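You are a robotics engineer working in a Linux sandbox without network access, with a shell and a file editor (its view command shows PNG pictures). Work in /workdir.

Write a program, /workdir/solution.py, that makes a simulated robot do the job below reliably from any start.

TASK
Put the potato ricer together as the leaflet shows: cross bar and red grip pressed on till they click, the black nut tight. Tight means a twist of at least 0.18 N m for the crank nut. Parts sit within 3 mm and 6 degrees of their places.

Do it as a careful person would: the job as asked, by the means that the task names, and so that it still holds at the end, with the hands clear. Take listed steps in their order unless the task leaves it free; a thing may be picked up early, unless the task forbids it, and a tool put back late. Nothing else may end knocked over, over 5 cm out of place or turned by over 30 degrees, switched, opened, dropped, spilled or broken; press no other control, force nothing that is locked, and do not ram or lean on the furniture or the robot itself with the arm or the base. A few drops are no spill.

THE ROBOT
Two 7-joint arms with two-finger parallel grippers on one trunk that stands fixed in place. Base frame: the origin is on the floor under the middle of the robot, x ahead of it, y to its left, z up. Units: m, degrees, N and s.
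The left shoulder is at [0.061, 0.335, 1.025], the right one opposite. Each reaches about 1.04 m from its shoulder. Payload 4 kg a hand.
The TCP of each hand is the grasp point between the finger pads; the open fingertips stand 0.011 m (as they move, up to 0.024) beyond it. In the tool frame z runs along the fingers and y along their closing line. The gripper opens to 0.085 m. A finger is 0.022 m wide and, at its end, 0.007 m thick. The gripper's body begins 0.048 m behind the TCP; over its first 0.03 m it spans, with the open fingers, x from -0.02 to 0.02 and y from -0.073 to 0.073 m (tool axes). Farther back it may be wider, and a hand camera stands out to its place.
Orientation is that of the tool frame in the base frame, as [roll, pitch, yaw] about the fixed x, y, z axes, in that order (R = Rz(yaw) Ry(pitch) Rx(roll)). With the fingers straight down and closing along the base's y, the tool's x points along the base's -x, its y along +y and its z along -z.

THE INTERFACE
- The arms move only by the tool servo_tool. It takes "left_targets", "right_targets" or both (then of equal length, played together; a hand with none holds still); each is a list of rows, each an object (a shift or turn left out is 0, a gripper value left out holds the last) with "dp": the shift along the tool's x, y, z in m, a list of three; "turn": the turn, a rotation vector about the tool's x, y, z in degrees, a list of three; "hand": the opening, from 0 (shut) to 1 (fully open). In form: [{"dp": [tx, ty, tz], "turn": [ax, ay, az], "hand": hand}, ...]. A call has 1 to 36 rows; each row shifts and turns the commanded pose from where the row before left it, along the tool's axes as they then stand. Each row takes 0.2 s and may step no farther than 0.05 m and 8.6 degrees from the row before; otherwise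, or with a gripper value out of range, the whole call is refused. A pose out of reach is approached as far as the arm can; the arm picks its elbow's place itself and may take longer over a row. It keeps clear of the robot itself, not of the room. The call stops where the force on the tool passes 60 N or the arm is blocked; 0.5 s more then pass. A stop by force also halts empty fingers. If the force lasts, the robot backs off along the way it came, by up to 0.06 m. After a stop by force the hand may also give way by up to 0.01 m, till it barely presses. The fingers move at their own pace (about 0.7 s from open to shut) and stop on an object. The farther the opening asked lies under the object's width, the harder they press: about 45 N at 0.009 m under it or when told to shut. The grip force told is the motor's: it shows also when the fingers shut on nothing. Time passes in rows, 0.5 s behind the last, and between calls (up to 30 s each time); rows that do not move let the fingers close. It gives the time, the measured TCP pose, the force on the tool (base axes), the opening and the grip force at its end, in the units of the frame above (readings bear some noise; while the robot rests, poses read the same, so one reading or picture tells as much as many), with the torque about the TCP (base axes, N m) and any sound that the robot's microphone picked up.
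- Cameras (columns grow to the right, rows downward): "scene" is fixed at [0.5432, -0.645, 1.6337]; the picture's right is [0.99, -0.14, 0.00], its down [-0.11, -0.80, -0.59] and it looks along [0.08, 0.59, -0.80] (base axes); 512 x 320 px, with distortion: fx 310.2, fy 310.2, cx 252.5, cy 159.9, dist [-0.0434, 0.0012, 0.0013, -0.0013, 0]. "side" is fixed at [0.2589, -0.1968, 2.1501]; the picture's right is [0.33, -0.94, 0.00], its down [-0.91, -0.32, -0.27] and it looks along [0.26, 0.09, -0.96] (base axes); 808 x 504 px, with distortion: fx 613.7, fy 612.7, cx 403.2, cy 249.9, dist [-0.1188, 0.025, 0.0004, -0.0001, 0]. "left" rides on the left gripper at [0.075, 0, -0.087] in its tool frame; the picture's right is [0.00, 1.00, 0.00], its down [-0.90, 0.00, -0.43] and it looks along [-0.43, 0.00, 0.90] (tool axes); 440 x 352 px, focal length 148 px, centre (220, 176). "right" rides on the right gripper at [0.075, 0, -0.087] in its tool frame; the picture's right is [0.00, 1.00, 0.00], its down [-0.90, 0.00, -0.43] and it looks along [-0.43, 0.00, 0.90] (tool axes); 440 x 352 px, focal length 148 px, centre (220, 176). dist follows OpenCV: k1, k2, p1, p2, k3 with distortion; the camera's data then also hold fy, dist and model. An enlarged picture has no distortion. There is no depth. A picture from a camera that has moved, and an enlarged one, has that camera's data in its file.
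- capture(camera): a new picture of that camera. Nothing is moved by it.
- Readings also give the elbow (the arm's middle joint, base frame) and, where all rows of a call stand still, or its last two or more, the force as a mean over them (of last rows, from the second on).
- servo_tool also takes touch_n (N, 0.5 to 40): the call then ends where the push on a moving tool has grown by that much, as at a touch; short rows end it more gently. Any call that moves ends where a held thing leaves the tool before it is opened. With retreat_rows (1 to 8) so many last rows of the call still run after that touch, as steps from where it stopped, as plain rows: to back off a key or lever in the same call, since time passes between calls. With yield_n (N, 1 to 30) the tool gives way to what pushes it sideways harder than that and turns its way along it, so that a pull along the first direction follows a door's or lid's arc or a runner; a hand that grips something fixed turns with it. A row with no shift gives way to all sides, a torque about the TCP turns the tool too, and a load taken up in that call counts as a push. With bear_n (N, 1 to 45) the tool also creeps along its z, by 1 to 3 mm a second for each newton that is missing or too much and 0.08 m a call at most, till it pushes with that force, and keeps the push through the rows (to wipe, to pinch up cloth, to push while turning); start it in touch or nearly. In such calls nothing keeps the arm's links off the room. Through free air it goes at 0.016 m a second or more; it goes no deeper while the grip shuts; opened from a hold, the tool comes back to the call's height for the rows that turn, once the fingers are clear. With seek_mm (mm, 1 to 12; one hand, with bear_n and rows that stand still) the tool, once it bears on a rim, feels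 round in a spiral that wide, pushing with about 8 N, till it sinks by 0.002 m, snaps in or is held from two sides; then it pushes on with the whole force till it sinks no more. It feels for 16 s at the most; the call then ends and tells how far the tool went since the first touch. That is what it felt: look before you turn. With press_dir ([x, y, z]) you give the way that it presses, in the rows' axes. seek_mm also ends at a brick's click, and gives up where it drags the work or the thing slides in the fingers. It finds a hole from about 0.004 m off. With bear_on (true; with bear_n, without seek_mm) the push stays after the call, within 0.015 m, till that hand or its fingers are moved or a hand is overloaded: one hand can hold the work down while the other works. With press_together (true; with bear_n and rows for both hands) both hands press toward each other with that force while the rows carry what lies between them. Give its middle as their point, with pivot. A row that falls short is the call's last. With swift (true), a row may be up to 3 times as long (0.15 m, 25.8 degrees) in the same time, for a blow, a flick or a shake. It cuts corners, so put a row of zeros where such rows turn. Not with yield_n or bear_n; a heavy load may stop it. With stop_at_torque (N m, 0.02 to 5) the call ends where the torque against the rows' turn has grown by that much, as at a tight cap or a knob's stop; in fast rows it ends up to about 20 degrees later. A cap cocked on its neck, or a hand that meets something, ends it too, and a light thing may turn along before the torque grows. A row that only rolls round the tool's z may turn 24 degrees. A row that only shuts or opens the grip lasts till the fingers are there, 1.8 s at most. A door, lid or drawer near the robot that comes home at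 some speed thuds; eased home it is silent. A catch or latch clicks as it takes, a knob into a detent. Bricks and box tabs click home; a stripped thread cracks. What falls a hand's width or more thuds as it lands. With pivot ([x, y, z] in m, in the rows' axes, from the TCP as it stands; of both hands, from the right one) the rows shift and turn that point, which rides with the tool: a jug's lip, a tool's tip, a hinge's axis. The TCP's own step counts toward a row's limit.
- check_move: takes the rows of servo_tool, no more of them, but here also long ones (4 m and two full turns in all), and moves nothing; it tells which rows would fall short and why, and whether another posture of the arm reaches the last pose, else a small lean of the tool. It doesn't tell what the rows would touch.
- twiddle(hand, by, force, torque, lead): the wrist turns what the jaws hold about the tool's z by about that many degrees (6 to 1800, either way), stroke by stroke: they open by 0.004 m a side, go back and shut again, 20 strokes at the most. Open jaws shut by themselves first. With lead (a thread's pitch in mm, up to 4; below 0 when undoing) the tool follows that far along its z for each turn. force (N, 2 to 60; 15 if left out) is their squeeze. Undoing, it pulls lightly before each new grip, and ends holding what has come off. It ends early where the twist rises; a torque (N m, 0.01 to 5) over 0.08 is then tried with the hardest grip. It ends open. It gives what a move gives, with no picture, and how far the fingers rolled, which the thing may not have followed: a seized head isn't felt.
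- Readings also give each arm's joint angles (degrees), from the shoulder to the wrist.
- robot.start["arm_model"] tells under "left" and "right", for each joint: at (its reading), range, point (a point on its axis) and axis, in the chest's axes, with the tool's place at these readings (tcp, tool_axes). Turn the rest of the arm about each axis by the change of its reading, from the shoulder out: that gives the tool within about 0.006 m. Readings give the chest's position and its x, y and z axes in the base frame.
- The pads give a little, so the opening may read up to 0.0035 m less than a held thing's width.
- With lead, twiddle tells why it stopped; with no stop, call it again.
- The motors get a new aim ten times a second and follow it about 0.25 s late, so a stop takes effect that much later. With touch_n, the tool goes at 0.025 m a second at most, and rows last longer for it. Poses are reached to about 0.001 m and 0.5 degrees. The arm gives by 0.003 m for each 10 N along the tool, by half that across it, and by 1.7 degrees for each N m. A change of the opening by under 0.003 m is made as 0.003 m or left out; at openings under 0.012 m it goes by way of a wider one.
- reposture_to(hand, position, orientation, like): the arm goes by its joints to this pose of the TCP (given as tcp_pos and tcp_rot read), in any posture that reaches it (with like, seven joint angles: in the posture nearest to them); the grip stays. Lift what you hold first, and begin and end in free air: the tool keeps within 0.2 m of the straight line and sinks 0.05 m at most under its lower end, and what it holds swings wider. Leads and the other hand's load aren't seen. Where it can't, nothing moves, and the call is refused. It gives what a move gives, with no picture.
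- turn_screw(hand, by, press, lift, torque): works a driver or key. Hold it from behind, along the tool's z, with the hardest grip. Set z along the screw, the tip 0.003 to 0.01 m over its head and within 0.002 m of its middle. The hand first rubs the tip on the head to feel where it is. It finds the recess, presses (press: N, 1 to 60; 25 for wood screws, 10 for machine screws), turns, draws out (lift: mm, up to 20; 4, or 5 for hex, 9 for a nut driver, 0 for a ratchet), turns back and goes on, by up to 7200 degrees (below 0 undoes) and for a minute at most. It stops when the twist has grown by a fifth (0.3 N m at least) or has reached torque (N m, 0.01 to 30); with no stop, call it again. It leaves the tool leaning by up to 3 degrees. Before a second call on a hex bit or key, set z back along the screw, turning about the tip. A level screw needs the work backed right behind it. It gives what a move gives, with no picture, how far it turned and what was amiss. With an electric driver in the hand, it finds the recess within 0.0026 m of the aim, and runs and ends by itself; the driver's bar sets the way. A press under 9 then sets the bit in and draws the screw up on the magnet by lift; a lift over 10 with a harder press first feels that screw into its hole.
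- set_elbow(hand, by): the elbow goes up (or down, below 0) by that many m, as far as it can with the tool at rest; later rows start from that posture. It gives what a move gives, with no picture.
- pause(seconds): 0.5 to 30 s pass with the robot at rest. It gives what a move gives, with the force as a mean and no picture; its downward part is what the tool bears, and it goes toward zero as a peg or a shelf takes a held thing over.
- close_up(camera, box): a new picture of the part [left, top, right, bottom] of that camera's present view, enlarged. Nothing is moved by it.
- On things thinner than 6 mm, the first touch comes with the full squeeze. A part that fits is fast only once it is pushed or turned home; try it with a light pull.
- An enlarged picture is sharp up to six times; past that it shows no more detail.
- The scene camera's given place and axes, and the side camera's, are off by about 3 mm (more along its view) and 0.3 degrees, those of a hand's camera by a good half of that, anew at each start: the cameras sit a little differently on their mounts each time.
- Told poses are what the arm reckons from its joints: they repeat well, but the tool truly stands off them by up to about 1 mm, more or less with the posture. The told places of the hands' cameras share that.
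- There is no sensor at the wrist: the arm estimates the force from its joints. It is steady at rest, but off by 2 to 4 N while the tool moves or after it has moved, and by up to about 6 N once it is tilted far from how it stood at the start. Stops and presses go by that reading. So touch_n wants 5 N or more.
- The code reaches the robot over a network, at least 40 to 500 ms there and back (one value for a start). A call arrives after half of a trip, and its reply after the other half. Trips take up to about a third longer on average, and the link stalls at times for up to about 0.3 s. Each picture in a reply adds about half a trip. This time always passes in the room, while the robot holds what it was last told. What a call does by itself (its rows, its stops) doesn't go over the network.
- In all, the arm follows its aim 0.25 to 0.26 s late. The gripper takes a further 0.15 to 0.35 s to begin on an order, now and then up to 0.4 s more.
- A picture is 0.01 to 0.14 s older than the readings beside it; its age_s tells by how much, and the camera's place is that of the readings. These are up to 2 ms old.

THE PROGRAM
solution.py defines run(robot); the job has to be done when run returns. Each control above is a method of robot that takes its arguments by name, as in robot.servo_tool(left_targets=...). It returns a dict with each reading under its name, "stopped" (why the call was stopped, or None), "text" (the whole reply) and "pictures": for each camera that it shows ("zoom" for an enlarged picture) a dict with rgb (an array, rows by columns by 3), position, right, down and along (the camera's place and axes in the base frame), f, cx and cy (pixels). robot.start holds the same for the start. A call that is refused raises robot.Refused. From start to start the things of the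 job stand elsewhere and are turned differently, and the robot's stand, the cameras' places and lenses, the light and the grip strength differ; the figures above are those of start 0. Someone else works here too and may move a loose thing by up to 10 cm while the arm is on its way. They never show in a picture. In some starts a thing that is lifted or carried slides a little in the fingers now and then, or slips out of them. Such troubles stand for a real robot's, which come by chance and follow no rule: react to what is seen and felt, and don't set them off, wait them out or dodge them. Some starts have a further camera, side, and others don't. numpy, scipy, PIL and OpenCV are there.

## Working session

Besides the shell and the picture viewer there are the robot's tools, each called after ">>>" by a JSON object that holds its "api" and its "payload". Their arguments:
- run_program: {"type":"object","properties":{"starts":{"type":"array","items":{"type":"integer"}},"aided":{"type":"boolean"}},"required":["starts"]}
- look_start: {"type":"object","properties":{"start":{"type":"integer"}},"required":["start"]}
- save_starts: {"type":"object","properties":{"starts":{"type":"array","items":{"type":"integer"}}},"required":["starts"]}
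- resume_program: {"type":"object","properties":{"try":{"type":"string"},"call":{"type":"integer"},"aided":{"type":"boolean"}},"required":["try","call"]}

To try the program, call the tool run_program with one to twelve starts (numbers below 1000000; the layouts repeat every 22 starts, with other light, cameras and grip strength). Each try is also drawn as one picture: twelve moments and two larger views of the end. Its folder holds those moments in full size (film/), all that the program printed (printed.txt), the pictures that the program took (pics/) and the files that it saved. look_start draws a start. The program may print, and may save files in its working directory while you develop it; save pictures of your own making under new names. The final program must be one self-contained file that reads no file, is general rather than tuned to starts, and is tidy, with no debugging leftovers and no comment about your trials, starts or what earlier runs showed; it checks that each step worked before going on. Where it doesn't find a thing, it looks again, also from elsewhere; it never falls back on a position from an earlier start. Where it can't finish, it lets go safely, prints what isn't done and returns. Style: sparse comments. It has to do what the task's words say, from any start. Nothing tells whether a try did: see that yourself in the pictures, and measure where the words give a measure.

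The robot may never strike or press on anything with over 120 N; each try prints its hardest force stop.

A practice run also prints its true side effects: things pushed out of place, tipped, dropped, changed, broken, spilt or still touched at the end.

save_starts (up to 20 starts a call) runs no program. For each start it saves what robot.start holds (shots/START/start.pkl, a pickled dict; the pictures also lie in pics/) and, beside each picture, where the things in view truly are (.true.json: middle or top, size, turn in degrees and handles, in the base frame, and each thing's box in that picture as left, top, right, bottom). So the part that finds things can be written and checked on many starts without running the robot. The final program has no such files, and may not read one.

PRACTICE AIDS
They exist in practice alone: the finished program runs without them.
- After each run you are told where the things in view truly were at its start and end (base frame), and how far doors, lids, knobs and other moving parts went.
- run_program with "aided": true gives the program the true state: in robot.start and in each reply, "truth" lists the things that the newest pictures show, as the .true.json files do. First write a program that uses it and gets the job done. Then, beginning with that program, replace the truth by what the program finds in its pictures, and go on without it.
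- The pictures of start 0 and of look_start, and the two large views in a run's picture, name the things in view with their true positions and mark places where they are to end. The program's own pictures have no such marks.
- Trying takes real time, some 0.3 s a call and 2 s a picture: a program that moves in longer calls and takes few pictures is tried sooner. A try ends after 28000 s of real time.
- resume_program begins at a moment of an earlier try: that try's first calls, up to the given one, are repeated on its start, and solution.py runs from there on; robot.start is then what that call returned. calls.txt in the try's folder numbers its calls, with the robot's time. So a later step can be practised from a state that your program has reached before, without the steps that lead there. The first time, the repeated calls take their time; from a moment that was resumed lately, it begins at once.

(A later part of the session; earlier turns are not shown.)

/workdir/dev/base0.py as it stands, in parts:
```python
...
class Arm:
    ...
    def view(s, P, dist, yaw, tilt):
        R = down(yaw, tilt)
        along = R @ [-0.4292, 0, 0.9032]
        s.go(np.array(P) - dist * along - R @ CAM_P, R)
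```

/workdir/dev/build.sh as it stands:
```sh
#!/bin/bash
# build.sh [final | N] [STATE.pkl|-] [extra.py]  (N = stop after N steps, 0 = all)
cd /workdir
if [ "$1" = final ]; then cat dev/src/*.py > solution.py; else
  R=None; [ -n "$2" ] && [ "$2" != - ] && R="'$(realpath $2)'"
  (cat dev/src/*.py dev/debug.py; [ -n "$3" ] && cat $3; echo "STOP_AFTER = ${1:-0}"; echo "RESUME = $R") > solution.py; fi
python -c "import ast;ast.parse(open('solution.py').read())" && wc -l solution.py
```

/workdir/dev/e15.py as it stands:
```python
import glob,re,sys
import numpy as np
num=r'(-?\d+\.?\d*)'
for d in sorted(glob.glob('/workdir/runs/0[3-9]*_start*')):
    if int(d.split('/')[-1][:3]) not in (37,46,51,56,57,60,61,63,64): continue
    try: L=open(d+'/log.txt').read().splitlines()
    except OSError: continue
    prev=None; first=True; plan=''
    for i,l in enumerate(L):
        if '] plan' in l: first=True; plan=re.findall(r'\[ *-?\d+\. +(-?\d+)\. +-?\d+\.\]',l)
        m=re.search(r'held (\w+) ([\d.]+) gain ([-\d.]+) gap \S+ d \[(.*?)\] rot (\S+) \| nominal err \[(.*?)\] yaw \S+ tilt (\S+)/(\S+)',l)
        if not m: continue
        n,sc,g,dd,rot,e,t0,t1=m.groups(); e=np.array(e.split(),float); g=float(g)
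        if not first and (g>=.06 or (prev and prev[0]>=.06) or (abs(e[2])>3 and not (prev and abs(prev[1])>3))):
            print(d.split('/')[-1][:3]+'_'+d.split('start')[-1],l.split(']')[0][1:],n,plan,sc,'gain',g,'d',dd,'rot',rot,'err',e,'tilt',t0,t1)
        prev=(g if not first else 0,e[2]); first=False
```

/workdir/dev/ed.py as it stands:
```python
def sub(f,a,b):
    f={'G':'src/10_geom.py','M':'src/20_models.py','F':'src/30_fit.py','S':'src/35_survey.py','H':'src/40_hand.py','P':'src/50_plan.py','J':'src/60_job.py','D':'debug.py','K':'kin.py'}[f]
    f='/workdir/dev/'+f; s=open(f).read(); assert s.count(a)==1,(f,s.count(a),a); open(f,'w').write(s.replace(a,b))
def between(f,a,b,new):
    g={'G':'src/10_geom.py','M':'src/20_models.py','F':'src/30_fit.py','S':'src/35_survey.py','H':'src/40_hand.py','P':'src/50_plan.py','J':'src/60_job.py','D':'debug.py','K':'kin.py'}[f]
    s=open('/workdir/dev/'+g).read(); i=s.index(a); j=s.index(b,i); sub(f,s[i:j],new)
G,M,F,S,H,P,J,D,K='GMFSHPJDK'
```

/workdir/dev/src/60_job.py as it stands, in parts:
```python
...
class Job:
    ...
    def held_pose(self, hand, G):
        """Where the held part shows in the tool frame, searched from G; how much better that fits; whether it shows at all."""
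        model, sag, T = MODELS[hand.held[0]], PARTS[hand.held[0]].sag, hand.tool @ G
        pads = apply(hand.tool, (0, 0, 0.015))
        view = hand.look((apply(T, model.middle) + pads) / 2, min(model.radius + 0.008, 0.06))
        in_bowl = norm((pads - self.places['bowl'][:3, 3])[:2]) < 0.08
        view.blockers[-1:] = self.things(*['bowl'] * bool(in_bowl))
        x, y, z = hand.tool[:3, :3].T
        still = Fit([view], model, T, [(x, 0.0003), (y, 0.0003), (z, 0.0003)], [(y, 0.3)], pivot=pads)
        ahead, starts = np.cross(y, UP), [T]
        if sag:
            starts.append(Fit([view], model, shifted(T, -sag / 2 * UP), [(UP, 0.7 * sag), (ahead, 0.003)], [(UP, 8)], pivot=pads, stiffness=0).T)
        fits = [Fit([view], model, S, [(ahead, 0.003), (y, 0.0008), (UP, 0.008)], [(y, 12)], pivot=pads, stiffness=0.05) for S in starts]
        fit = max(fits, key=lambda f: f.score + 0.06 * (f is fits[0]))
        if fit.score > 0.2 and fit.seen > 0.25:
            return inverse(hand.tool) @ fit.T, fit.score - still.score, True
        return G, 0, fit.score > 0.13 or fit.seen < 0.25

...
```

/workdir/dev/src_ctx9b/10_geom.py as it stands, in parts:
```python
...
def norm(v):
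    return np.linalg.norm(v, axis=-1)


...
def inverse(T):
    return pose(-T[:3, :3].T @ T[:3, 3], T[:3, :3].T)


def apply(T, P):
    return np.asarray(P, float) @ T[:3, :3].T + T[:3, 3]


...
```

```bash
cd /workdir; python dev/e15.py | cut -c1-220; sed -n 1,75p dev/src/50_plan.py
```

```text
037_24 253|173 crank ['20', '20'] 0.34 gain 0.09 d -4.8  0.4 10.1 rot 5.2 err [-1.   0.7 -0.3] tilt 0.3 0
037_28 71|34 disc ['10', '10'] 0.50 gain 0.21 d -0.9 -0.4 -0.5 rot 0.8 err [-0.8 -0.4 -3.4] tilt 0.3 0
037_28 184|103 spring ['20', '20'] 0.34 gain 0.06 d -2.2 -0.3  1.6 rot -4.2 err [-1.2 -1.4 -1.1] tilt 0.1 0
037_40 153|98 spring ['20', '20'] 0.36 gain 0.07 d -0.2 -0.3  0.2 rot -1.5 err [-0.8 -0.7 -1.4] tilt 0.6 1
037_40 165|104 spring ['20', '20'] 0.35 gain 0.02 d -2.2 -0.3  1.9 rot -3.9 err [ 0.6 -0.  -0.4] tilt 0.6 2
037_40 746|429 grip ['20', '20'] 0.52 gain 0.38 d -0.2  0.4 -1.8 rot 1.0 err [ 0.8 -0.3 -2.2] tilt 0.1 1
037_40 756|435 grip ['20', '20'] 0.54 gain 0.0 d -0.4  0.2  0.2 rot -0.2 err [ 0.3 -0.   0. ] tilt 0.4 0
037_55 99|66 paddle ['20', '20'] 0.30 gain 0.17 d -0.3 -0.2  5.3 rot 1.5 err [-4.4  0.1 11.4] tilt 0.5 1
037_55 192|128 spring ['30', '30'] 0.47 gain 0.06 d -0.8 -0.3  0.8 rot 0.0 err [-0.6  1.  -0.5] tilt 0.3 0
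037_55 204|134 spring ['30', '30'] 0.42 gain 0.02 d -2.5 -0.5  3.1 rot -1.5 err [-0.2  1.  -0.4] tilt 0.1 1
046_48 64|57 paddle ['10', '10'] 0.43 gain 0.08 d -2.2 -0.1  0.1 rot 2.4 err [ 0.2 -0.1  0.1] tilt 0.2 0
046_48 72|63 paddle ['10', '10'] 0.40 gain -0.01 d -0.1  0.1  1.6 rot -0.9 err [-0.9 -0.6  0.6] tilt 0.2 2
046_64 53|36 disc ['10', '10'] 0.48 gain 0.18 d -0.9 -0.4 -0.2 rot -0.6 err [-0.1 -0.4 -2.2] tilt 0.3 0
046_64 554|414 grip ['-20', '63'] 0.62 gain 0.12 d  1.3 -0.6 -2.1 rot -4.2 err [ 1.8  0.5 -4.1] tilt 0.5 5
046_64 573|432 grip ['-0', '-0'] 0.54 gain 0.37 d  0.7  0.3 -2.4 rot -0.1 err [-1.4 -0.2 -2.2] tilt 0.2 1
046_64 580|438 grip ['-0', '-0'] 0.51 gain 0.01 d  0.5 -0.1  0.1 rot 0.5 err [-0.5 -0.9  0.3] tilt 0.1 0
051_200 586|411 grip ['10', '10'] 0.44 gain 0.29 d  1.3  0.4 -1.3 rot -15.2 err [ 0.5 -2.1 -1.8] tilt 0.3 28
051_200 606|418 grip ['10', '10'] 0.50 gain 0.29 d -0.1  0.1  1.4 rot -0.8 err [ 2.2 -4.4  0.2] tilt 0.8 19
051_202 347|268 crank ['10', '10'] 0.39 gain 0.06 d -2.8  0.2  3.  rot -0.9 err [-0.2 -0.2 -0.3] tilt 0.4 0
056_204 118|95 spring ['20', '20'] 0.33 gain 0.09 d -5.2 -0.4  4.8 rot -11.9 err [-0.2  0.6 -2.8] tilt 0.3 0
056_204 118|96 spring ['20', '20'] 0.41 gain 0.1 d -4.4 -0.6 -0.4 rot -4.2 err [-2.5 -0.6 -6.5] tilt 8.9 0
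056_204 118|97 spring ['20', '20'] 0.37 gain 0.04 d -3.1 -0.1  3.3 rot -3.5 err [-5.8 -2.  -5. ] tilt 10.4 0
056_205 200|169 bar ['-0', '-0'] 0.51 gain 0.29 d -1.7  0.3  6.9 rot -0.1 err [-0.7 -0.6  5.9] tilt 0.1 0
056_205 200|170 bar ['-0', '-0'] 0.52 gain 0.01 d -1.8  0.   1.8 rot 1.5 err [-1.  -0.5  0.5] tilt 1.4 0
056_205 289|249 nut ['30', '30'] 0.37 gain 0.25 d -2.1 -0.4 -1.8 rot 2.2 err [ 1.2  1.6 -1.9] tilt 0.2 4
056_205 289|250 nut ['30', '30'] 0.38 gain 0.0 d -1.  -0.4  0.2 rot -0.2 err [-0.3  0.6 -0.3] tilt 3.3 4
056_206 129|101 spring ['20', '20'] 0.37 gain 0.06 d -1.1 -0.3  3.4 rot 1.4 err [-1.1 -0.3 -1.6] tilt 0.4 0
056_206 213|175 crank ['30', '30'] 0.34 gain 0.06 d -4.6 -0.1  6.1 rot 2.7 err [-1.2 -0.1  0.1] tilt 0.5 1
056_207 65|33 disc ['10', '10'] 0.40 gain 0.11 d -0.4  0.3  0.  rot -0.8 err [ 0.1  0.1 -2.4] tilt 0.4 0
056_207 65|34 disc ['10', '10'] 0.40 gain -0.0 d -0.9 -0.2  1.3 rot -1.0 err [ 0.2 -0.5 -0.8] tilt 0.5 0
057_208 66|37 disc ['10', '10'] 0.41 gain 0.12 d -0.9 -0.5 -0.1 rot -2.4 err [ 0.4  0.3 -1.3] tilt 0.4 0
057_208 66|38 disc ['10', '10'] 0.41 gain 0.0 d -0.8 -0.3  1.7 rot -0.8 err [0.1 0.7 0.6] tilt 1.7 0
057_208 182|123 spring ['20', '20'] 0.38 gain 0.06 d -1.5 -0.4  1.  rot -0.7 err [ 0.5  0.1 -1.8] tilt 0.2 0
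057_208 182|124 spring ['20', '20'] 0.39 gain -0.0 d -2.2 -0.2  1.5 rot -1.8 err [ 0.9  0.5 -0.7] tilt 1.2 0
057_209 109|88 spring ['20', '20'] 0.38 gain 0.09 d -0.1 -0.3 -0.1 rot -0.7 err [-0.4  0.1 -1.1] tilt 0.2 0
057_209 109|89 spring ['20', '20'] 0.40 gain 0.01 d -1.6 -0.2  2.7 rot -4.3 err [-0.3  0.3  0.3] tilt 3.6 0
057_210 56|34 disc ['10', '10'] 0.50 gain 0.22 d -1.2 -0.5 -0.7 rot -0.4 err [-0.1  0.5 -1.3] tilt 0.1 0
057_210 56|35 disc ['10', '10'] 0.50 gain -0.0 d -0.9 -0.4  1.3 rot -0.7 err [-0.7  0.4 -0.5] tilt 0.2 0
057_210 131|96 spring ['20', '20'] 0.37 gain 0.08 d -1.4 -0.4  1.8 rot -1.6 err [-0.3  0.6 -1.7] tilt 0.1 0
057_210 131|97 spring ['20', '20'] 0.36 gain 0.0 d -1.2 -0.   1.4 rot -4.3 err [-0.5  0.9 -2.2] tilt 2.8 0
057_210 161|105 spring ['20', '20'] 0.34 gain 0.09 d -1.1 -0.2  1.5 rot 0.1 err [ 0.3  0.9 -2.8] tilt 1.1 0
057_210 161|106 spring ['20', '20'] 0.36 gain 0.05 d -3.3  0.4  4.1 rot -4.1 err [ 0.2  1.1 -2.8] tilt 5.4 0
057_211 34|30 disc ['20', '20'] 0.42 gain 0.09 d -1.4  0.1  1.1 rot -1.4 err [ 1.   0.5 -0.7] tilt 0.1 0
057_211 34|31 disc ['20', '20'] 0.44 gain 0.01 d -1.  -0.1  1.6 rot -0.8 err [ 0.5  0.3 -0.4] tilt 1.0 0
060_212 66|39 disc ['10', '10'] 0.49 gain 0.23 d -1.1  0.4 -0.8 rot -1.6 err [ 0.4 -0.4 -2.7] tilt 0.1 0
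060_212 66|40 disc ['10', '10'] 0.51 gain 0.0 d -0.7  0.1  1.4 rot -0.8 err [-0.4 -0.5  0.4] tilt 0.6 0
060_212 142|99 spring ['20', '20'] 0.37 gain 0.08 d -0.9 -0.1  2.5 rot -2.3 err [-0.7  0.2 -0.7] tilt 0.3 0
060_212 142|100 spring ['20', '20'] 0.38 gain 0.01 d -0.5 -0.1  0.8 rot -3.6 err [-0.5  0.2 -1.8] tilt 1.9 0
060_212 153|106 spring ['20', '20'] 0.42 gain 0.13 d -1.4 -0.1  0.2 rot -4.8 err [-1.3  0.7 -2.2] tilt 0.1 1
060_212 153|107 spring ['20', '20'] 0.40 gain 0.0 d -0.5 -0.1  1.3 rot -3.7 err [-2.3  0.2 -1.3] tilt 0.8 2
060_213 27|24 disc ['10', '10'] 0.47 gain 0.09 d -0.6 -0.5  2.6 rot -0.1 err [-1.1 -0.4  2.1] tilt 0.1 0
060_213 27|25 disc ['10', '10'] 0.47 gain -0.01 d -0.6 -0.2  0.9 rot -1.0 err [-1.   0.   0.5] tilt 0.7 0
060_213 92|80 paddle ['10', '10'] 0.41 gain 0.1 d -0.9 -0.5  2.1 rot -1.1 err [ 0.7 -0.3  5.5] tilt 0.4 1
060_213 92|81 paddle ['10', '10'] 0.45 gain 0.03 d -1.  -0.3 -2.  rot 0.4 err [ 0.5 -0.3  1.4] tilt 0.5 1
060_213 541|415 grip ['10', '10'] 0.51 gain 0.33 d -0.3  0.3 -1.8 rot 0.1 err [-0.5  1.2 -3.2] tilt 0.1 1
060_213 541|416 grip ['10', '10'] 0.51 gain 0.0 d 0.  0.2 0.3 rot -0.4 err [-1.3  1.6 -1.3] tilt 0.2 1
060_214 71|55 paddle ['10', '10'] 0.39 gain 0.1 d -0.  -0.3 -1.3 rot 0.7 err [-0.2  0.8  0.7] tilt 0.2 0
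060_214 71|56 paddle ['10', '10'] 0.39 gain 0.0 d  0.8 -0.2 -1.8 rot 0.2 err [-0.8  0.7  0.3] tilt 0.1 0
060_214 320|247 crank ['10', '10'] 0.29 gain 0.06 d -2.5  0.2  6.8 rot -4.7 err [0.1 0.2 1.9] tilt 0.2 4
060_214 320|248 crank ['10', '10'] 0.30 gain 0.01 d -1.5 -0.1  2.2 rot 0.1 err [-0.4  0.1 -3.7] tilt 5.7 4
061_216 57|34 disc ['10', '10'] 0.51 gain 0.09 d -1.  -0.1 -0.3 rot -0.9 err [-0.2  0.2 -1.3] tilt 0.4 0
061_216 57|35 disc ['10', '10'] 0.51 gain -0.0 d -1.  -0.2  1.2 rot -0.9 err [-0.5  0.4  0.2] tilt 0.3 0
061_217 67|34 disc ['10', '10'] 0.45 gain 0.16 d -1.5  0.7 -1.1 rot -1.1 err [ 0.4 -0.1 -2.4] tilt 0.9 0
061_217 67|35 disc ['10', '10'] 0.46 gain 0.01 d -1.1  0.4  1.4 rot -0.3 err [-0.6 -0.1 -0.1] tilt 1.2 0
061_217 160|97 spring ['20', '20'] 0.38 gain 0.08 d -0.3 -0.2  0.7 rot -0.4 err [-0.7 -0.6 -0.5] tilt 0.2 1
061_217 160|98 spring ['20', '20'] 0.37 gain -0.0 d -1.2 -0.4  1.1 rot -2.1 err [ 0.1 -0.4  0.6] tilt 1.6 1
061_217 281|179 bar ['20', '20'] 0.50 gain 0.13 d -0.8  0.6  2.2 rot 0.4 err [0.2 1.4 1. ] tilt 0.0 0
061_217 284|184 bar ['20', '20'] 0.51 gain 0.0 d -0.9  0.7  2.7 rot 1.3 err [-0.1  1.1  0.9] tilt 0.0 0
061_218 66|60 paddle ['10', '10'] 0.42 gain 0.34 d -1.3  0.2 24.  rot -0.3 err [-3.4 -0.2 26. ] tilt 0.2 0
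061_218 66|61 paddle ['10', '10'] 0.43 gain 0.0 d  1.2  0.2 -1.3 rot -0.8 err [-1.2 -0.5  0.7] tilt 0.4 0
061_219 40|28 disc ['-0', '-0'] 0.43 gain 0.07 d -0.5 -0.   0.6 rot -2.5 err [-0.6  0.1 -1.4] tilt 1.9 0
061_219 40|29 disc ['-0', '-0'] 0.44 gain 0.0 d -0.1 -0.1  1.8 rot -1.4 err [-0.9 -1.  -0.3] tilt 0.4 0
061_219 209|181 crank ['20', '20'] 0.34 gain 0.06 d -4.1 -0.1  4.8 rot 2.5 err [-0.5 -1.4  0.7] tilt 0.2 0
061_219 239|208 nut ['10', '10'] 0.34 gain 0.24 d -1.1 -0.1  0.1 rot 0.9 err [-0.3 -0.  -1.8] tilt 0.2 2
061_219 239|209 nut ['10', '10'] 0.34 gain 0.0 d -0.7 -0.1  2.2 rot -0.2 err [-0.9 -0.3  0.2] tilt 1.1 2
061_219 529|402 grip ['-0', '-0'] 0.42 gain 0.31 d -1.2  0.1 -2.9 rot -1.6 err [ 0.3  0.4 -4. ] tilt 0.0 1
061_219 529|403 grip ['-0', '-0'] 0.42 gain -0.0 d -0.5 -0.   0.5 rot 0.1 err [-0.2 -0.  -0.6] tilt 1.6 1
063_225 43|31 disc ['-0', '-0'] 0.44 gain 0.09 d -0.7 -0.  -0.2 rot 0.1 err [-1.2 -0.6 -1.4] tilt 0.9 0
063_225 43|32 disc ['-0', '-0'] 0.45 gain 0.0 d -0.4  0.   1.  rot 0.1 err [-1.5 -1.7 -1.1] tilt 0.4 0
063_225 121|99 spring ['10', '10'] 0.36 gain 0.08 d -1.3 -0.2  0.8 rot -1.2 err [-0.4 -0.5 -1.4] tilt 0.5 0
063_225 121|100 spring ['10', '10'] 0.34 gain 0.0 d -1.8  0.1  1.9 rot -6.1 err [-1.  -0.6 -0.7] tilt 3.0 0
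063_228 95|76 paddle ['10', '10'] 0.41 gain 0.13 d  0.4 -0.1 -2.1 rot -0.1 err [-1.6  0.3  0.1] tilt 0.0 1
063_228 95|77 paddle ['10', '10'] 0.41 gain 0.01 d  0.3 -0.2 -1.6 rot -0.5 err [-1.6  0.3  0.6] tilt 0.5 1
063_228 144|116 spring ['20', '20'] 0.38 gain 0.07 d -2.3 -0.   4.9 rot 2.0 err [-2.  -0.1 -1.6] tilt 0.2 0
063_228 144|117 spring ['20', '20'] 0.39 gain 0.01 d -1.2 -0.   2.6 rot -1.2 err [-2.3 -0.2 -4.5] tilt 3.2 0
063_231 129|88 spring ['20', '20'] 0.40 gain 0.07 d -0.4 -0.2  0.4 rot -0.3 err [-0.5 -0.3 -2.1] tilt 0.1 0
063_231 129|89 spring ['20', '20'] 0.44 gain 0.04 d -2.7 -0.2  3.8 rot -4.1 err [ 0.3  0.2 -1.1] tilt 2.1 0
063_231 160|97 spring ['20', '20'] 0.36 gain 0.09 d -4.  -0.3  1.9 rot -4.2 err [ 0.7  0.4 -1.1] tilt 0.8 0
063_231 160|98 spring ['20', '20'] 0.35 gain -0.02 d -1.  -0.2 -0.2 rot -3.9 err [-1.1 -0.4 -2.7] tilt 1.1 0
063_239 69|38 disc ['10', '10'] 0.44 gain 0.23 d -1.3  0.1 -0.7 rot -1.7 err [-0.3 -1.4 -1.7] tilt 0.5 0
063_239 69|39 disc ['10', '10'] 0.44 gain 0.01 d -0.9 -0.   1.7 rot -0.4 err [-1.1 -1.2  0.6] tilt 1.6 0
064_220 68|56 paddle ['10', '10'] 0.46 gain 0.34 d -3.4 -0.2 25.8 rot -0.1 err [-0.6 -1.6 25.2] tilt 0.4 0
064_220 68|57 paddle ['10', '10'] 0.46 gain -0.0 d -0.5 -0.   0.9 rot -0.1 err [ 0.2 -0.4  0.4] tilt 0.4 0
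064_220 213|179 bar ['20', '20'] 0.50 gain 0.26 d -2.  -0.4  5.8 rot -1.8 err [ 0.5 -0.8  6. ] tilt 0.2 1
064_220 213|180 bar ['20', '20'] 0.50 gain 0.01 d -0.3 -0.2  1.1 rot 1.2 err [ 0.4 -0.7  0.1] tilt 1.8 1
064_220 555|415 grip ['40', '-43'] 0.23 gain 0.16 d -1.5 -0.  -1.6 rot -1.1 err [-0.   2.5 -3. ] tilt 0.2 5
064_220 555|416 grip ['40', '-43'] 0.31 gain 0.07 d  0.1  0.3 -0.8 rot 0.7 err [-0.2  1.  -0.9] tilt 2.9 5
064_220 555|417 grip ['40', '-43'] 0.31 gain -0.0 d -0.2 -0.3 -0.  rot 1.6 err [-0.5 -0.2 -0.5] tilt 3.9 5
064_220 583|441 grip ['10', '10'] 0.43 gain 0.29 d  0.2  0.  -2.4 rot -1.4 err [-0.1  0.2 -3.1] tilt 0.2 0
064_220 583|442 grip ['10', '10'] 0.41 gain -0.0 d  0.4  0.1 -0.  rot 0.1 err [-0.6  0.6 -0.9] tilt 1.5 0
064_222 577|374 grip ['-0', '-0'] 0.22 gain 0.14 d -0.7  0.1 -1.9 rot -1.7 err [ 1.6 -1.8  1.8] tilt 83.0 85
064_222 577|375 grip ['-0', '-0'] 0.22 gain 0.0 d -0.   0.   0.1 rot 0.4 err [ 1.  -1.5  3.7] tilt 84.5 85
064_233 234|167 crank ['10', '10'] 0.40 gain 0.07 d -2.7  0.6  5.1 rot 3.1 err [-0.5  0.6 -0. ] tilt 0.2 0
064_233 234|168 crank ['10', '10'] 0.43 gain 0.0 d -1.5  0.1  2.4 rot 0.7 err [-1.5  0.4 -3.1] tilt 2.1 0
064_250 109|70 disc ['10', '10'] 0.43 gain 0.11 d -0.2 -0.4 -1.  rot -1.7 err [-1.   0.3 -1.8] tilt 0.4 0
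064_250 109|71 disc ['10', '10'] 0.42 gain -0.02 d -0.6 -0.3  0.9 rot -0.1 err [-1.2  0.2  0.1] tilt 1.0 0
064_250 304|218 crank ['30', '30'] 0.45 gain 0.08 d -4.9  0.4  8.5 rot -1.8 err [-0.6 -0.7 -0.7] tilt 0.1 1
064_250 304|219 crank ['30', '30'] 0.44 gain 0.01 d -3.5  0.2  4.9 rot -1.8 err [-0.2 -1.  -6.7] tilt 0.8 1
064_250 404|305 crank ['30', '30'] 0.43 gain 0.11 d -5.3  0.2  9.4 rot -1.7 err [-1.  -1.   0.4] tilt 0.3 0
064_250 404|306 crank ['30', '30'] 0.45 gain 0.0 d -2.6  0.2  4.  rot -1.4 err [-0.7 -1.  -7. ] tilt 0.5 0
064_250 440|337 crank ['30', '30'] 0.43 gain 0.09 d -0.7  0.4 -1.  rot -1.8 err [ 0.4 -0.2 -6.1] tilt 0.2 1
064_250 440|338 crank ['30', '30'] 0.49 gain 0.05 d -0.6  0.4  0.7 rot 0.2 err [-0.7 -0.1 -2.3] tilt 1.0 1
064_250 478|368 crank ['30', '30'] 0.41 gain 0.08 d -4.7  0.3  7.6 rot -2.0 err [ 0.3 -0.7  1.4] tilt 0.3 4
064_250 478|369 crank ['30', '30'] 0.46 gain 0.06 d -2.2  0.2 -0.1 rot -4.2 err [ 0.1 -0.9 -3.8] tilt 0.3 4
064_250 478|370 crank ['30', '30'] 0.41 gain -0.01 d -1.6  0.1  2.3 rot -1.8 err [-1.6 -0.5 -1. ] tilt 2.2 4
064_250 492|375 crank ['30', '30'] 0.31 gain 0.07 d -1.2 -0.4  3.5 rot -1.5 err [-1.6 -0.2 -1.5] tilt 1.2 5
064_250 492|376 crank ['30', '30'] 0.31 gain 0.0 d -1.  -0.1  1.2 rot -2.1 err [-0.5 -0.  -1.3] tilt 1.5 5
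064_250 898|619 grip ['-0', '-0'] 0.63 gain 0.24 d 0.6 0.  0.4 rot -0.3 err [-0.5 -0.9  1.5] tilt 82.9 83
064_250 898|620 grip ['-0', '-0'] 0.63 gain -0.0 d 1.  0.1 0.4 rot -2.6 err [-0.9 -0.9  1.4] tilt 80.6 83

# ---------------------------------------------------------------- planning

# width: across the grasp; floor: height of the fingertips on the part; waist: where it is taken if it lies;
# seat: height of its base when on; entry: where that first meets the assembly; slack: if it stops no higher
# than this over its seat, it isn't caught; period: of its yaw, 0 if round; sag: how far a long part
# may slide down without leaving the fingers.
Part = namedtuple('Part', 'width floor waist seat entry slack period sag', defaults=[0.0])
PARTS = {
    'disc': Part(0.014, 0.0050, None, 0.770, 0.780, 0.0028, 0),
    'paddle': Part(0.010, 0.0460, 0.072, 0.773, 0.793, 0.0045, 180, 0.04),
    'spring': Part(0.017, 0.0210, 0.025, 0.801, 0.882, 0.0060, 0),
    'bar': Part(0.022, 0.0040, 0.031, 0.834, 0.871, 0.0050, 180),
    'crank': Part(0.022, 0.0022, 0.026, 0.859, 0.882, 0.0040, 360),
    'nut': Part(0.029, 0.0030, 0.010, 0.877, 0.882, 0.0028, 0),
    'grip': Part(0.028, 0.0160, 0.025, 0.865, 0.887, 0.0060, 0),
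}
# The parts that click, with the spacing of the places at which they are tried if they catch.
CLICKING = {'bar': 0.0013, 'grip': 0.0021}
# Where the long parts can be taken by their flat faces while they lie on edge: x, z and thickness.
FLATS = {'bar': [(x, 0.0125, 0.003) for x in (-0.07, -0.03, 0.03, 0.07)], 'crank': [(0, 0.006, 0.012), (0.03, 0.003, 0.006), (0.05, 0.003, 0.006)]}
TIGHT_NUT = 0.871
CRANK_RADIUS = 0.072
PIN_WIDTH = 0.008
TILTS = (0, 10, 20, 30, 40, -10, -20, -30, -40)
HEADINGS = np.arange(-180, 180, 15)
ROOM = 0.012
SPREAD = 0.016
PASSING = 1.02

Grasp = namedtuple('Grasp', 'tool width exact')
Move = namedtuple('Move', 'cost hand grasp goal approach slide')


def pinch(point, floor, heading, tilt, width, roll=0, corner=0.006):
    """The tool pose whose pads reach down to floor along the plumb line through point."""
    R, tip = tool_axes(heading, tilt, roll), finger_reach(width)
    contact = R @ [-corner * np.clip(tilt / (25 if corner < 0.008 else 5), -1, 1), 0, tip - 0.011 + corner]
    depth = np.abs(R[2]) @ [0.011, (width + SPREAD) / 2 + 0.006, tip]
    return pose(at(point - contact, floor + depth), R)


def holds(name, T, awkward):
    """Where a part can be taken: (point, floor, heading, width, extra cost); None marks a grasp fit for assembly."""
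    part, base, yaw = PARTS[name], T[:3, 3], yaw_of(T)
    if upside_down(T) and part.period:
        spots, width = ([(x, 0, 12.5) for x in (-50, 50)], part.width) if name == 'bar' else ([(50, 0, 3)], 0.016)
        return [(p, p[2] - 0.009, yaw + a, width, 0) for p in apply(T, np.array(spots) / 1000) for a in (0, 180)]
    if upside_down(T):
        return [(base, TABLE + 0.005, heading, part.width, 0) for heading in HEADINGS]
    if lies(T):
        along, corners, found = bearing(T[:3, 2]), apply(T, MODELS[name].corners), []
        offset, width = (CRANK_RADIUS, PIN_WIDTH) if name == 'crank' else (0, part.width)
        for shift, twist in itertools.product(*[(0, -0.006, 0.006), (0, -8, 8)] if awkward else [(0,), (0,)]):
            point = apply(T, (offset, 0, part.waist + shift))
            floor = max(point[2] - (0.005 if name == 'nut' else 0.012), TABLE + 0.002)
            found += [(point, floor, along + twist + a, width, abs(twist) / 8 + abs(shift) * 100) for a in (0, 180)]
        for x, z, width in FLATS.get(name, ()):
            found += [(apply(T, (x, 0, z)), TABLE + 0.002, along + a, width, 3) for a in (90, 270)]
        for a in range(15, 166, 5 if awkward else 15) if name == 'grip' else ():
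            across = corners @ unit(along + a + 90)
            point = (corners[across.argmin()] + corners[across.argmax()]) / 2
            found += [(point, TABLE + 0.002, along + a + b, np.ptp(across), 2) for b in (0, 180)]
        return found
    floor, headings = base[2] + part.floor, range(0, 360, 5) if awkward else HEADINGS
    found = [(base, floor, heading, part.width, None) for heading in ((yaw, yaw + 180) if name in ('bar', 'crank') else headings)]
    if name == 'crank':
        found += [(apply(T, (CRANK_RADIUS, 0, 0)), base[2] + 0.009, heading, PIN_WIDTH, 1.5) for heading in headings]
    if name == 'bar':
        found += [(apply(T, (x, 0, 0)), floor, yaw + a, part.width, abs(x) / 0.04)
                  for x in (-0.075, -0.05, -0.025, 0.025, 0.05, 0.075) for a in (0, 180)]
        found += [(base, base[2] + 0.016, heading, part.width, 1.5) for heading in headings]
    return found
```

```bash
cd /workdir; grep -n -A40 "STEP 4" runs/064_start250/log.txt | cut -c1-220
```

```text
94:[276|196] STEP 4 crank
95-[280|201] truth {'arm': ([0.748, 0.295, 0.754], 99.0, 0), 'nut': ([0.672, -0.392, 0.749], -176.0, 0), 'grip': ([0.839, 0.122, 0.753], 130.0, 85)}
96-[280|201] survey 4 {'bowl': ([0.725, -0.087], -10, 0), 'crank': ([0.754, 0.259], 100, 0), 'grip': ([0.854, 0.107], -40, 83), 'nut': ([0.671, -0.391], -1, 0)}
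97-[280|202]   ident left crank [(0.44), (0.44), (0.31), (0.31)] 0.44 seen 1.00 err [ 0.8 -1.8  0. ] yaw 1.1 tilt 0.0/0 z [0.74, 0.768]
98-[280|202] plan crank left cost 2.0 FINAL [0.754 0.263 0.768] [-80.  30.   0.] -> [ 0.724 -0.085  0.859] [-15.  30.   0.] slide [0. 0.]
99-[288|205]   ident left crank [(0.48), (0.48), (0.31), (0.31)] 0.48 seen 1.00 err [0.2 0.3 0. ] yaw -0.0 tilt 0.0/0 z [0.74, 0.768]
100-[288|206]   inspect crank 0.45 seen 0.66 err [0.1 0.3 0. ] yaw 0.4 tilt 0.0/0 z [0.74, 0.768]
101-[297|212]   held crank 0.44 gain 0.05 gap 0.0221 d [-2.3  0.2  3.2] rot -0.9 | nominal err [ 0.6  0.4 -0. ] yaw 0.4 tilt 0.0/0 z [0.74, 0.768]
102-[304|216]   bowl moved 0.6 score 0.57 err [-1.5 -1.6] yaw 0.2 tilt 0.0/0 z [0.74, 0.844]
103-[304|217]   sight paddle 0.28 seen 1.00 d [-0.8  0.2] err [-1.  -1.5  0.5] yaw 1.7 tilt 0.0/0 z [0.773, 0.882]
104-[304|218]   held crank 0.45 gain 0.08 gap 0.0221 d [-4.9  0.4  8.5] rot -1.8 | nominal err [-0.6 -0.7 -0.7] yaw -0.5 tilt 0.1/1 z [0.894, 0.922]
105-[304|219]   held crank 0.44 gain 0.01 gap 0.0221 d [-3.5  0.2  4.9] rot -1.8 | nominal err [-0.2 -1.  -6.7] yaw -0.5 tilt 0.8/1 z [0.894, 0.922]
106-[310|223]    aligned [-0.08  0.73 -0.37] 0.62deg
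107-[312|224]    feel False f [-2.4 -2.4  1. ] h -6.6
108-[312|225]   held crank 0.32 gain 0.01 gap 0.0221 d [ 0.1 -0.2 -2.4] rot -4.5 | nominal err [ 0.1 -0.4 -6.4] yaw -0.1 tilt 0.4/1 z [0.858, 0.888]
109-[315|228]   bowl moved 0.8 score 0.56 err [-2.1 -1. ] yaw 0.2 tilt 0.0/0 z [0.74, 0.844]
110-[315|229]   sight paddle 0.28 seen 1.00 d [-0.4  0.2] err [-0.7 -0.6  0.5] yaw -0.1 tilt 0.0/0 z [0.773, 0.882]
111-[315|230]   held crank 0.45 gain 0.01 gap 0.0221 d [-3.9  0.2  5. ] rot -1.1 | nominal err [ 0.2 -0.2 -6.2] yaw -0.1 tilt 0.4/1 z [0.9, 0.93]
112-[320|233]    aligned [ 0.32 -0.05  0.33] 0.37deg
113-[322|234]    feel False f [-2.2 -1.7 -1.3] h -6.3
114-[322|235]   held crank 0.37 gain 0.04 gap 0.0221 d [-3.6  0.2  6.7] rot 0.7 | nominal err [-0.5 -0.8 -6.3] yaw 0.0 tilt 0.4/1 z [0.858, 0.888]
115-[325|238]   bowl moved 0.6 score 0.58 err [-1.9 -1.6] yaw 0.2 tilt 0.0/0 z [0.74, 0.844]
116-[325|239]   sight paddle 0.28 seen 1.00 d [-0.4  0.1] err [-0.7 -1.   0.5] yaw 0.3 tilt 0.0/0 z [0.773, 0.882]
117-[325|240]   held crank 0.44 gain 0.01 gap 0.0221 d [-3.5  0.1  4.8] rot -1.6 | nominal err [-0.6 -1.  -5.9] yaw 0.0 tilt 0.4/1 z [0.9, 0.93]
118-[330|244]    aligned [ 0.17  0.23 -0.37] 0.43deg
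119-[333|245]    feel False f [-1.9 -1.7 -0.2] h -7.1
120-[333|246]   held crank 0.34 gain 0.01 gap 0.0221 d [-2.5  0.2  2.6] rot -1.4 | nominal err [-0.5 -0.4 -6.1] yaw -0.5 tilt 0.4/1 z [0.857, 0.887]
121-[335|247] !! Trying again: the crank arm does not go on. [ 53.  55.  43.  58. -35.  47.  -0.] [ -6.   4.  -3. 100.  -1.  54.   4.]
122-[335|248]   held crank 0.39 gain 0.02 gap 0.0221 d [-3.1  0.2  4.5] rot -1.9 | nominal err [-0.1  0.3 -6.4] yaw -0.5 tilt 0.4/1 z [0.899, 0.929]
123-[339|250]   held crank 0.46 gain 0.04 gap 0.0221 d [-1.2  0.2 -0.2] rot -0.9 | nominal err [-0.2 -0.  -6.4] yaw -0.3 tilt 0.4/1 z [0.766, 0.795]
124-[342|252]    feel True f [-2.9 -1.4  1.1] h -125.9
125-[348|259] truth {'arm': ([0.66, 0.1, 0.754], 165.0, 0), 'nut': ([0.672, -0.392, 0.749], -176.0, 0), 'grip': ([0.839, 0.122, 0.753], 130.0, 85)}
126-[348|259] survey 4 {'bowl': ([0.724, -0.086], -10, 0), 'crank': ([0.693, 0.088], 164, 0), 'grip': ([0.853, 0.107], -44, 83), 'nut': ([0.67, -0.392], 0, 0)}
127-[348|260]   ident left crank [(0.5), (0.5), (0.34), (0.34)] 0.50 seen 1.00 err [ 0.2 -1.6 -0. ] yaw -1.2 tilt 0.0/0 z [0.74, 0.768]
128-[348|260] plan crank left cost 1.1 FINAL [0.689 0.09  0.768] [-16.  30.   0.] -> [ 0.724 -0.086  0.859] [-17.  30.   0.] slide [0. 0.]
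129-[354|263]   ident left crank [(0.45), (0.45), (0.29), (0.29)] 0.45 seen 1.00 err [-0.8 -1.2 -0. ] yaw -0.2 tilt 0.0/0 z [0.74, 0.768]
130-[354|264]   inspect crank 0.42 seen 0.66 err [-1.2 -0.9 -0. ] yaw -0.3 tilt 0.0/0 z [0.74, 0.768]
131-[364|271]   held crank 0.38 gain 0.06 gap 0.0221 d [-1.3  0.   3.3] rot -1.7 | nominal err [-1.3 -1.1 -0. ] yaw 0.7 tilt 0.0/0 z [0.74, 0.768]
132-[366|272]    * stopped in row 1 (left hand): the held thing left the tool; the commanded pose is now the measured one
133-[368|273] !! Trying again: the crank arm slipped out of the left hand. [ 35.  50.  20.  92. -44.  15.  30.] [ -6.   4.  -3. 100.  -1.  54.   4.]
134-[371|278] truth {'arm': ([0.664, 0.098, 0.754], 164.0, 0), 'nut': ([0.672, -0.392, 0.749], -176.0, 0), 'grip': ([0.839, 0.122, 0.753], 130.0, 85)}
```

```bash
cd /workdir/dev; cp -r src src_ctx10a; cat > e_tmp.py <<'EOF'
from ed import *
sub(J, """        \"\"\"Where the held part shows in the tool frame, searched from G; how much better that fits; whether it shows at all.\"\"\"
""", """        \"\"\"Where the held part shows in the tool frame, searched from G; how much better that fits; whether it shows at all.

        A shift along the line of sight barely shows, so it needs more evidence than one across it.
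        \"\"\"
""")
sub(J, """            return inverse(hand.tool) @ fit.T, fit.score - still.score, True
""", """            deeper = norm(apply(fit.T, model.middle) - view.eye) - norm(apply(T, model.middle) - view.eye)
            return inverse(hand.tool) @ fit.T, fit.score - still.score - min(15 * abs(deeper), 0.07), True
""")
EOF
python e_tmp.py; cd ..; dev/build.sh 0; cat dev/an.py
```

```text
2179 solution.py
"""anomalies of a run: python an.py NNN"""
import sys,glob,re
for d in sorted(glob.glob(f'/workdir/runs/{sys.argv[1]}_start*')):
    try: L=open(d+'/log.txt').read().replace('(','').replace(')','').splitlines()
    except OSError: continue
    print('==',d.split('/')[-1]); st=[]
    for l in L:
        b=l.split('] ',1)[1].strip() if '] ' in l else l; t=l.split(']')[0]+']'
        f=lambda p:[float(x) for x in re.findall(p,b)]
        if b.startswith('stroke'): st.append(b.split('post')[0][12:]); continue
        show=False
        if b.startswith('!!'): show='together' not in b and 'clicks' not in b; b=b.split('[')[0]
        elif b.startswith(('fail','cannot')) or ' NO' in b or 'Error' in l or 'File' in l: show=True
        elif b.startswith('*'): show='heard: snap' not in b and 'went since' not in b
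        elif b.startswith('bear') and 'seek' in b: show=True; b='seek h'+b.split(' h ')[-1]
        elif b.startswith('crank'): show=f(r'crank ([\d.]+)')[0]<.3
        elif b.startswith('sight'): show=f(r' ([\d.]+) seen')[0]<.2
        elif b.startswith('nut '): show=f(r'nut \w+ ([\d.]+)')[0]<.28
        elif b.startswith('bowl'): show=f(r'score ([\d.]+)')[0]<.35 or f(r'moved ([\d.]+)')[0]>6
        elif b.startswith('inspect'): show=f(r' ([\d.]+) seen')[0]<.25
        elif b.startswith('plan'): show=f(r'cost ([\d.]+)')[0]>18
        elif b.startswith('held'): show=f(r'gain ([-\d.]+)')[0]>.4
        elif b.startswith('calib'): show=f(r'calib \w+ ([\d.]+)')[0]<.4
        if show: print(t,b[:140])
    print('   nut:',' '.join(st[-2:]))
```

>>> {"api": "run_program", "payload": {"starts": [272,221,223,224], "aided": true}}

```text
start 272: the program ran to its end; ended at 701 s after 522 calls; force stops 0; side effects: none; picture: runs/065_start272/film.png
truly, at the start (base frame, m): ricer bowl middle [0.679, -0.089, 0.792], turned -9.0 degrees; sieve disc middle [0.754, -0.498, 0.751], turned 102.0 degrees; pressing paddle middle [0.753, -0.287, 0.794], turned 8.0 degrees; coil spring middle [0.644, -0.291, 0.76], turned 54.0 degrees; crank arm middle [0.748, 0.295, 0.754], turned 99.0 degrees; cross bar middle [0.616, 0.177, 0.752], turned -14.0 degrees; crank nut middle [0.672, -0.392, 0.749], turned -176.0 degrees; crank grip middle [0.839, 0.122, 0.753], turned 130.0 degrees
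truly, at the end (base frame, m): ricer bowl middle [0.676, -0.093, 0.792], turned -10.0 degrees; sieve disc middle [0.726, -0.093, 0.781], turned 137.0 degrees; pressing paddle middle [0.727, -0.093, 0.827], turned 170.0 degrees; coil spring middle [0.727, -0.094, 0.822], turned -102.0 degrees; crank arm middle [0.76, -0.1, 0.872], turned -11.0 degrees; cross bar middle [0.726, -0.094, 0.845], turned -10.0 degrees; crank nut middle [0.727, -0.093, 0.88], turned -161.0 degrees; crank grip middle [0.796, -0.107, 0.883], turned -23.0 degrees
[697] The potato ricer is put together.
[701] c-p -1 n-p 29 c-b -1 n [ 0.727 -0.093] 0.87 tilt 1 clicks 2 twist 0.38 cpu 49

start 221: the program ran to its end; ended at 563 s after 433 calls; force stops 0; side effects: none; picture: runs/065_start221/film.png
truly, at the start (base frame, m): ricer bowl middle [0.647, 0.119, 0.792], turned -95.0 degrees; sieve disc middle [0.606, -0.132, 0.751], turned -82.0 degrees; pressing paddle middle [0.715, -0.304, 0.794], turned -151.0 degrees; coil spring middle [0.519, -0.306, 0.76], turned -29.0 degrees; crank arm middle [0.685, 0.495, 0.754], turned 4.0 degrees; cross bar middle [0.554, 0.299, 0.752], turned -84.0 degrees; crank nut middle [0.754, -0.18, 0.749], turned 11.0 degrees; crank grip middle [0.87, 0.322, 0.753], turned -24.0 degrees
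truly, at the end (base frame, m): ricer bowl middle [0.646, 0.119, 0.792], turned -96.0 degrees; sieve disc middle [0.65, 0.069, 0.781], turned -82.0 degrees; pressing paddle middle [0.651, 0.068, 0.827], turned 83.0 degrees; coil spring middle [0.65, 0.069, 0.822], turned -87.0 degrees; crank arm middle [0.647, 0.034, 0.872], turned -97.0 degrees; cross bar middle [0.65, 0.068, 0.845], turned -96.0 degrees; crank nut middle [0.65, 0.067, 0.88], turned 116.0 degrees; crank grip middle [0.643, -0.002, 0.883], turned 13.0 degrees
[25] Trying again: the fingers missed the sieve disc.
[559] The potato ricer is put together.
[563] c-p 0 n-p 33 c-b -1 n [0.65  0.067] 0.87 tilt 1 clicks 2 twist 0.42 cpu 50

start 223: the program ran to its end; ended at 621 s after 441 calls; force stops 0; side effects: none; picture: runs/065_start223/film.png
truly, at the start (base frame, m): ricer bowl middle [0.676, -0.048, 0.792], turned 86.0 degrees; sieve disc middle [0.541, -0.304, 0.751], turned -117.0 degrees; pressing paddle middle [0.739, -0.304, 0.794], turned -6.0 degrees; coil spring middle [0.536, -0.424, 0.76], turned -21.0 degrees; crank arm middle [0.727, 0.246, 0.754], turned 108.0 degrees; cross bar middle [0.631, 0.277, 0.752], turned 79.0 degrees; crank nut middle [0.673, -0.443, 0.749], turned -1.0 degrees; crank grip middle [0.831, 0.119, 0.753], turned -7.0 degrees
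truly, at the end (base frame, m): ricer bowl middle [0.676, -0.048, 0.792], turned 86.0 degrees; sieve disc middle [0.671, 0.001, 0.781], turned -82.0 degrees; pressing paddle middle [0.671, 0.002, 0.827], turned -94.0 degrees; coil spring middle [0.67, 0.003, 0.822], turned -45.0 degrees; crank arm middle [0.673, 0.037, 0.872], turned 86.0 degrees; cross bar middle [0.671, 0.002, 0.845], turned -94.0 degrees; crank nut middle [0.671, 0.003, 0.88], turned 161.0 degrees; crank grip middle [0.676, 0.073, 0.883], turned -122.0 degrees
[618] The potato ricer is put together.
[621] c-p 0 n-p -105 c-b 0 n [0.671 0.003] 0.87 tilt 1 clicks 2 twist 0.44 cpu 47

start 224: the program ran to its end; ended at 793 s after 477 calls; force stops 0; side effects: none; picture: runs/065_start224/film.png
truly, at the start (base frame, m): ricer bowl middle [0.661, 0.05, 0.792], turned -90.0 degrees; sieve disc middle [0.609, -0.247, 0.751], turned -95.0 degrees; pressing paddle middle [0.778, -0.377, 0.794], turned -75.0 degrees; coil spring middle [0.626, -0.343, 0.76], turned 74.0 degrees; crank arm middle [0.748, 0.346, 0.754], turned -145.0 degrees; cross bar middle [0.52, 0.219, 0.752], turned 82.0 degrees; crank nut middle [0.717, -0.162, 0.749], turned 158.0 degrees; crank grip middle [0.83, -0.005, 0.753], turned -102.0 degrees
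truly, at the end (base frame, m): ricer bowl middle [0.661, 0.05, 0.792], turned -90.0 degrees; sieve disc middle [0.669, 0.001, 0.781], turned -80.0 degrees; pressing paddle middle [0.669, 0.0, 0.827], turned 89.0 degrees; coil spring middle [0.669, 0.0, 0.822], turned -139.0 degrees; crank arm middle [0.669, -0.034, 0.872], turned -90.0 degrees; cross bar middle [0.67, 0.0, 0.845], turned 90.0 degrees; crank nut middle [0.669, -0.001, 0.88], turned 88.0 degrees; crank grip middle [0.669, -0.07, 0.884], turned -105.0 degrees
[249] Trying again: the crank arm slipped out of the left hand.
[788] The potato ricer is put together.
[793] c-p 1 n-p -1 c-b 0 n [ 0.669 -0.001] 0.87 tilt 1 clicks 2 twist 0.38 cpu 60
```

```bash
cd /workdir; python dev/an.py 065; sed -n 1,22p runs/065_start221/log.txt | cut -c1-230
```

```text
== 065_start221
[25|21] !! Trying again: the fingers missed the sieve disc. 
   nut:  2460 [0.32 0.36]   2480 [0.42] 
== 065_start223
[132|91] seek h-1.7
   nut:  2464 [0.37]   2504 [0.29 0.44] 
== 065_start224
[218|142] * stopped in row 1 right hand: the held thing left the tool; the commanded pose is now the measured one
[247|163] * stopped in row 1 left hand: the held thing left the tool; the commanded pose is now the measured one
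[249|164] !! Trying again: the crank arm slipped out of the left hand. 
[518|308] crank 0.29 0.35 ends [0.29, 0.2, 0.18, 0.12] err [-2.9 -1.   0. ] yaw -0.5 tilt 0.0/0 z [0.858, 0.887]
[622|372] plan grip right cost 23.4 stage [ 0.825 -0.021  0.763] [79. 60.  0.] -> [ 0.606 -0.326  0.752] [-45.  60.  -0.] slide [0. 0.]
[761|456] * repostured right [ -63.   37. -101.   98. -129.  -74.  137.] [ -7.   4.  -4. 100.  -1.  54.   4.] 0.0005830951894845134, 0.223606775045129
   nut:  2450 [0.26 0.45]   2470 [0.38] 
== 065_start272
[46|29] seek h-1.5
[197|162] * stopped in row 1 right hand: the held thing left the tool; the commanded pose is now the measured one
   nut:  2455 [0.37]   2515 [0.3  0.32 0.38] 
[6|4] calib left 0.61 [ 75.6  -2.4 -88. ]
[6|5] calib right 0.59 [ 74.8   0.7 -85.1]
[8|6] STEP 0 disc
[8|10] survey 4 {'bowl': ([0.649, 0.069], -95, 0), 'disc': ([0.604, -0.129], 0, 0), 'paddle': ([0.713, -0.303], 29, 0), 'bar': ([0.552, 0.299], 96, 0), 'crank': ([0.648, 0.493], 4, 0), 'grip': ([0.884, 0.315], -20, 83), 'nut': ([0
[8|11]   ident right disc [(0.52), (0.52)] 0.52 seen 1.00 err [-1.2  1.3  0.5] yaw 82.0 tilt 0.0/0 z [0.74, 0.763]
[8|11] plan disc right cost 0.5 FINAL [ 0.604 -0.131  0.771] [15. 10.  0.] -> [0.649 0.069 0.77 ] [30. 10.  0.] slide [0. 0.]
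[17|14]   ident right disc [(0.57), (0.57)] 0.57 seen 1.00 err [ 13.  -35.5   0.5] yaw 82.0 tilt 0.0/0 z [0.74, 0.763]
[17|15]   inspect disc 0.39 seen 0.45 err [ 21.  -53.4   0.5] yaw 82.0 tilt 0.0/0 z [0.74, 0.763]
[25|21] !! Trying again: the fingers missed the sieve disc. [-25.   5. -23. 100.   1.  54.   2.] [21. 44. -1. 88.  2. 37. -8.]
[29|27] truth {'disc': ([0.582, -0.071, 0.751], -82.0, 0), 'paddle': ([0.715, -0.304, 0.794], -151.0, 0), 'spring': ([0.519, -0.306, 0.76], -29.0, 0), 'arm': ([0.685, 0.495, 0.754], 4.0, 0), 'bar': ([0.554, 0.299, 0.752], -84.0, 0
[29|27] survey 4 {'bowl': ([0.649, 0.069], -95, 0), 'disc': ([0.58, -0.07], 0, 0), 'paddle': ([0.713, -0.303], 29, 0), 'bar': ([0.552, 0.299], 96, 0), 'crank': ([0.649, 0.492], 5, 0), 'grip': ([0.885, 0.315], -20, 83), 'nut': ([0.
[29|28]   ident right disc [(0.53), (0.53)] 0.53 seen 1.00 err [-0.7 -0.2  0.5] yaw 81.5 tilt 0.0/0 z [0.74, 0.763]
[29|28] plan disc right cost 0.7 FINAL [ 0.581 -0.072  0.771] [30. 10.  0.] -> [0.649 0.069 0.77 ] [30. 10.  0.] slide [-0.02  0.  ]
[37|31]   ident right disc [(0.53), (0.53)] 0.53 seen 1.00 err [-0.3 -0.4  0.5] yaw 81.5 tilt 0.0/0 z [0.74, 0.763]
[37|32]   inspect disc 0.39 seen 0.45 err [-0.1 -0.2  0.5] yaw 81.5 tilt 0.0/0 z [0.74, 0.763]
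[45|40]   held disc 0.50 gain 0.02 gap 0.014 d [-0.1 -0.2  0.9] rot -0.5 | nominal err [-1.  -0.3 -0.5] yaw 81.5 tilt 0.0/0 z [0.74, 0.763]
[48|42]    feel False f [ 0.6  1.1 -1.2] h -28.7
[52|45]   bowl moved 0.9 score 0.43 err [-2.2 -0.3] yaw -0.9 tilt 0.0/0 z [0.74, 0.844]
[52|45]   sight bowl 0.43 seen 0.69 d [-0.1 -0.9] err [-2.2 -0.3] yaw -0.9 tilt 0.0/0 z [0.74, 0.844]
[52|46]   held disc 0.49 gain -0.00 gap 0.014 d [ 0.2 -0.2  0.6] rot -0.4 | nominal err [-0.5  0.5 -0.2] yaw 81.0 tilt 0.4/1 z [0.857, 0.881]
[57|50]    aligned [ 0.38 -0.64 -0.4 ] 0.32deg
[59|51]    feel True f [-0.1  0.1  0.5] h 0.1
```

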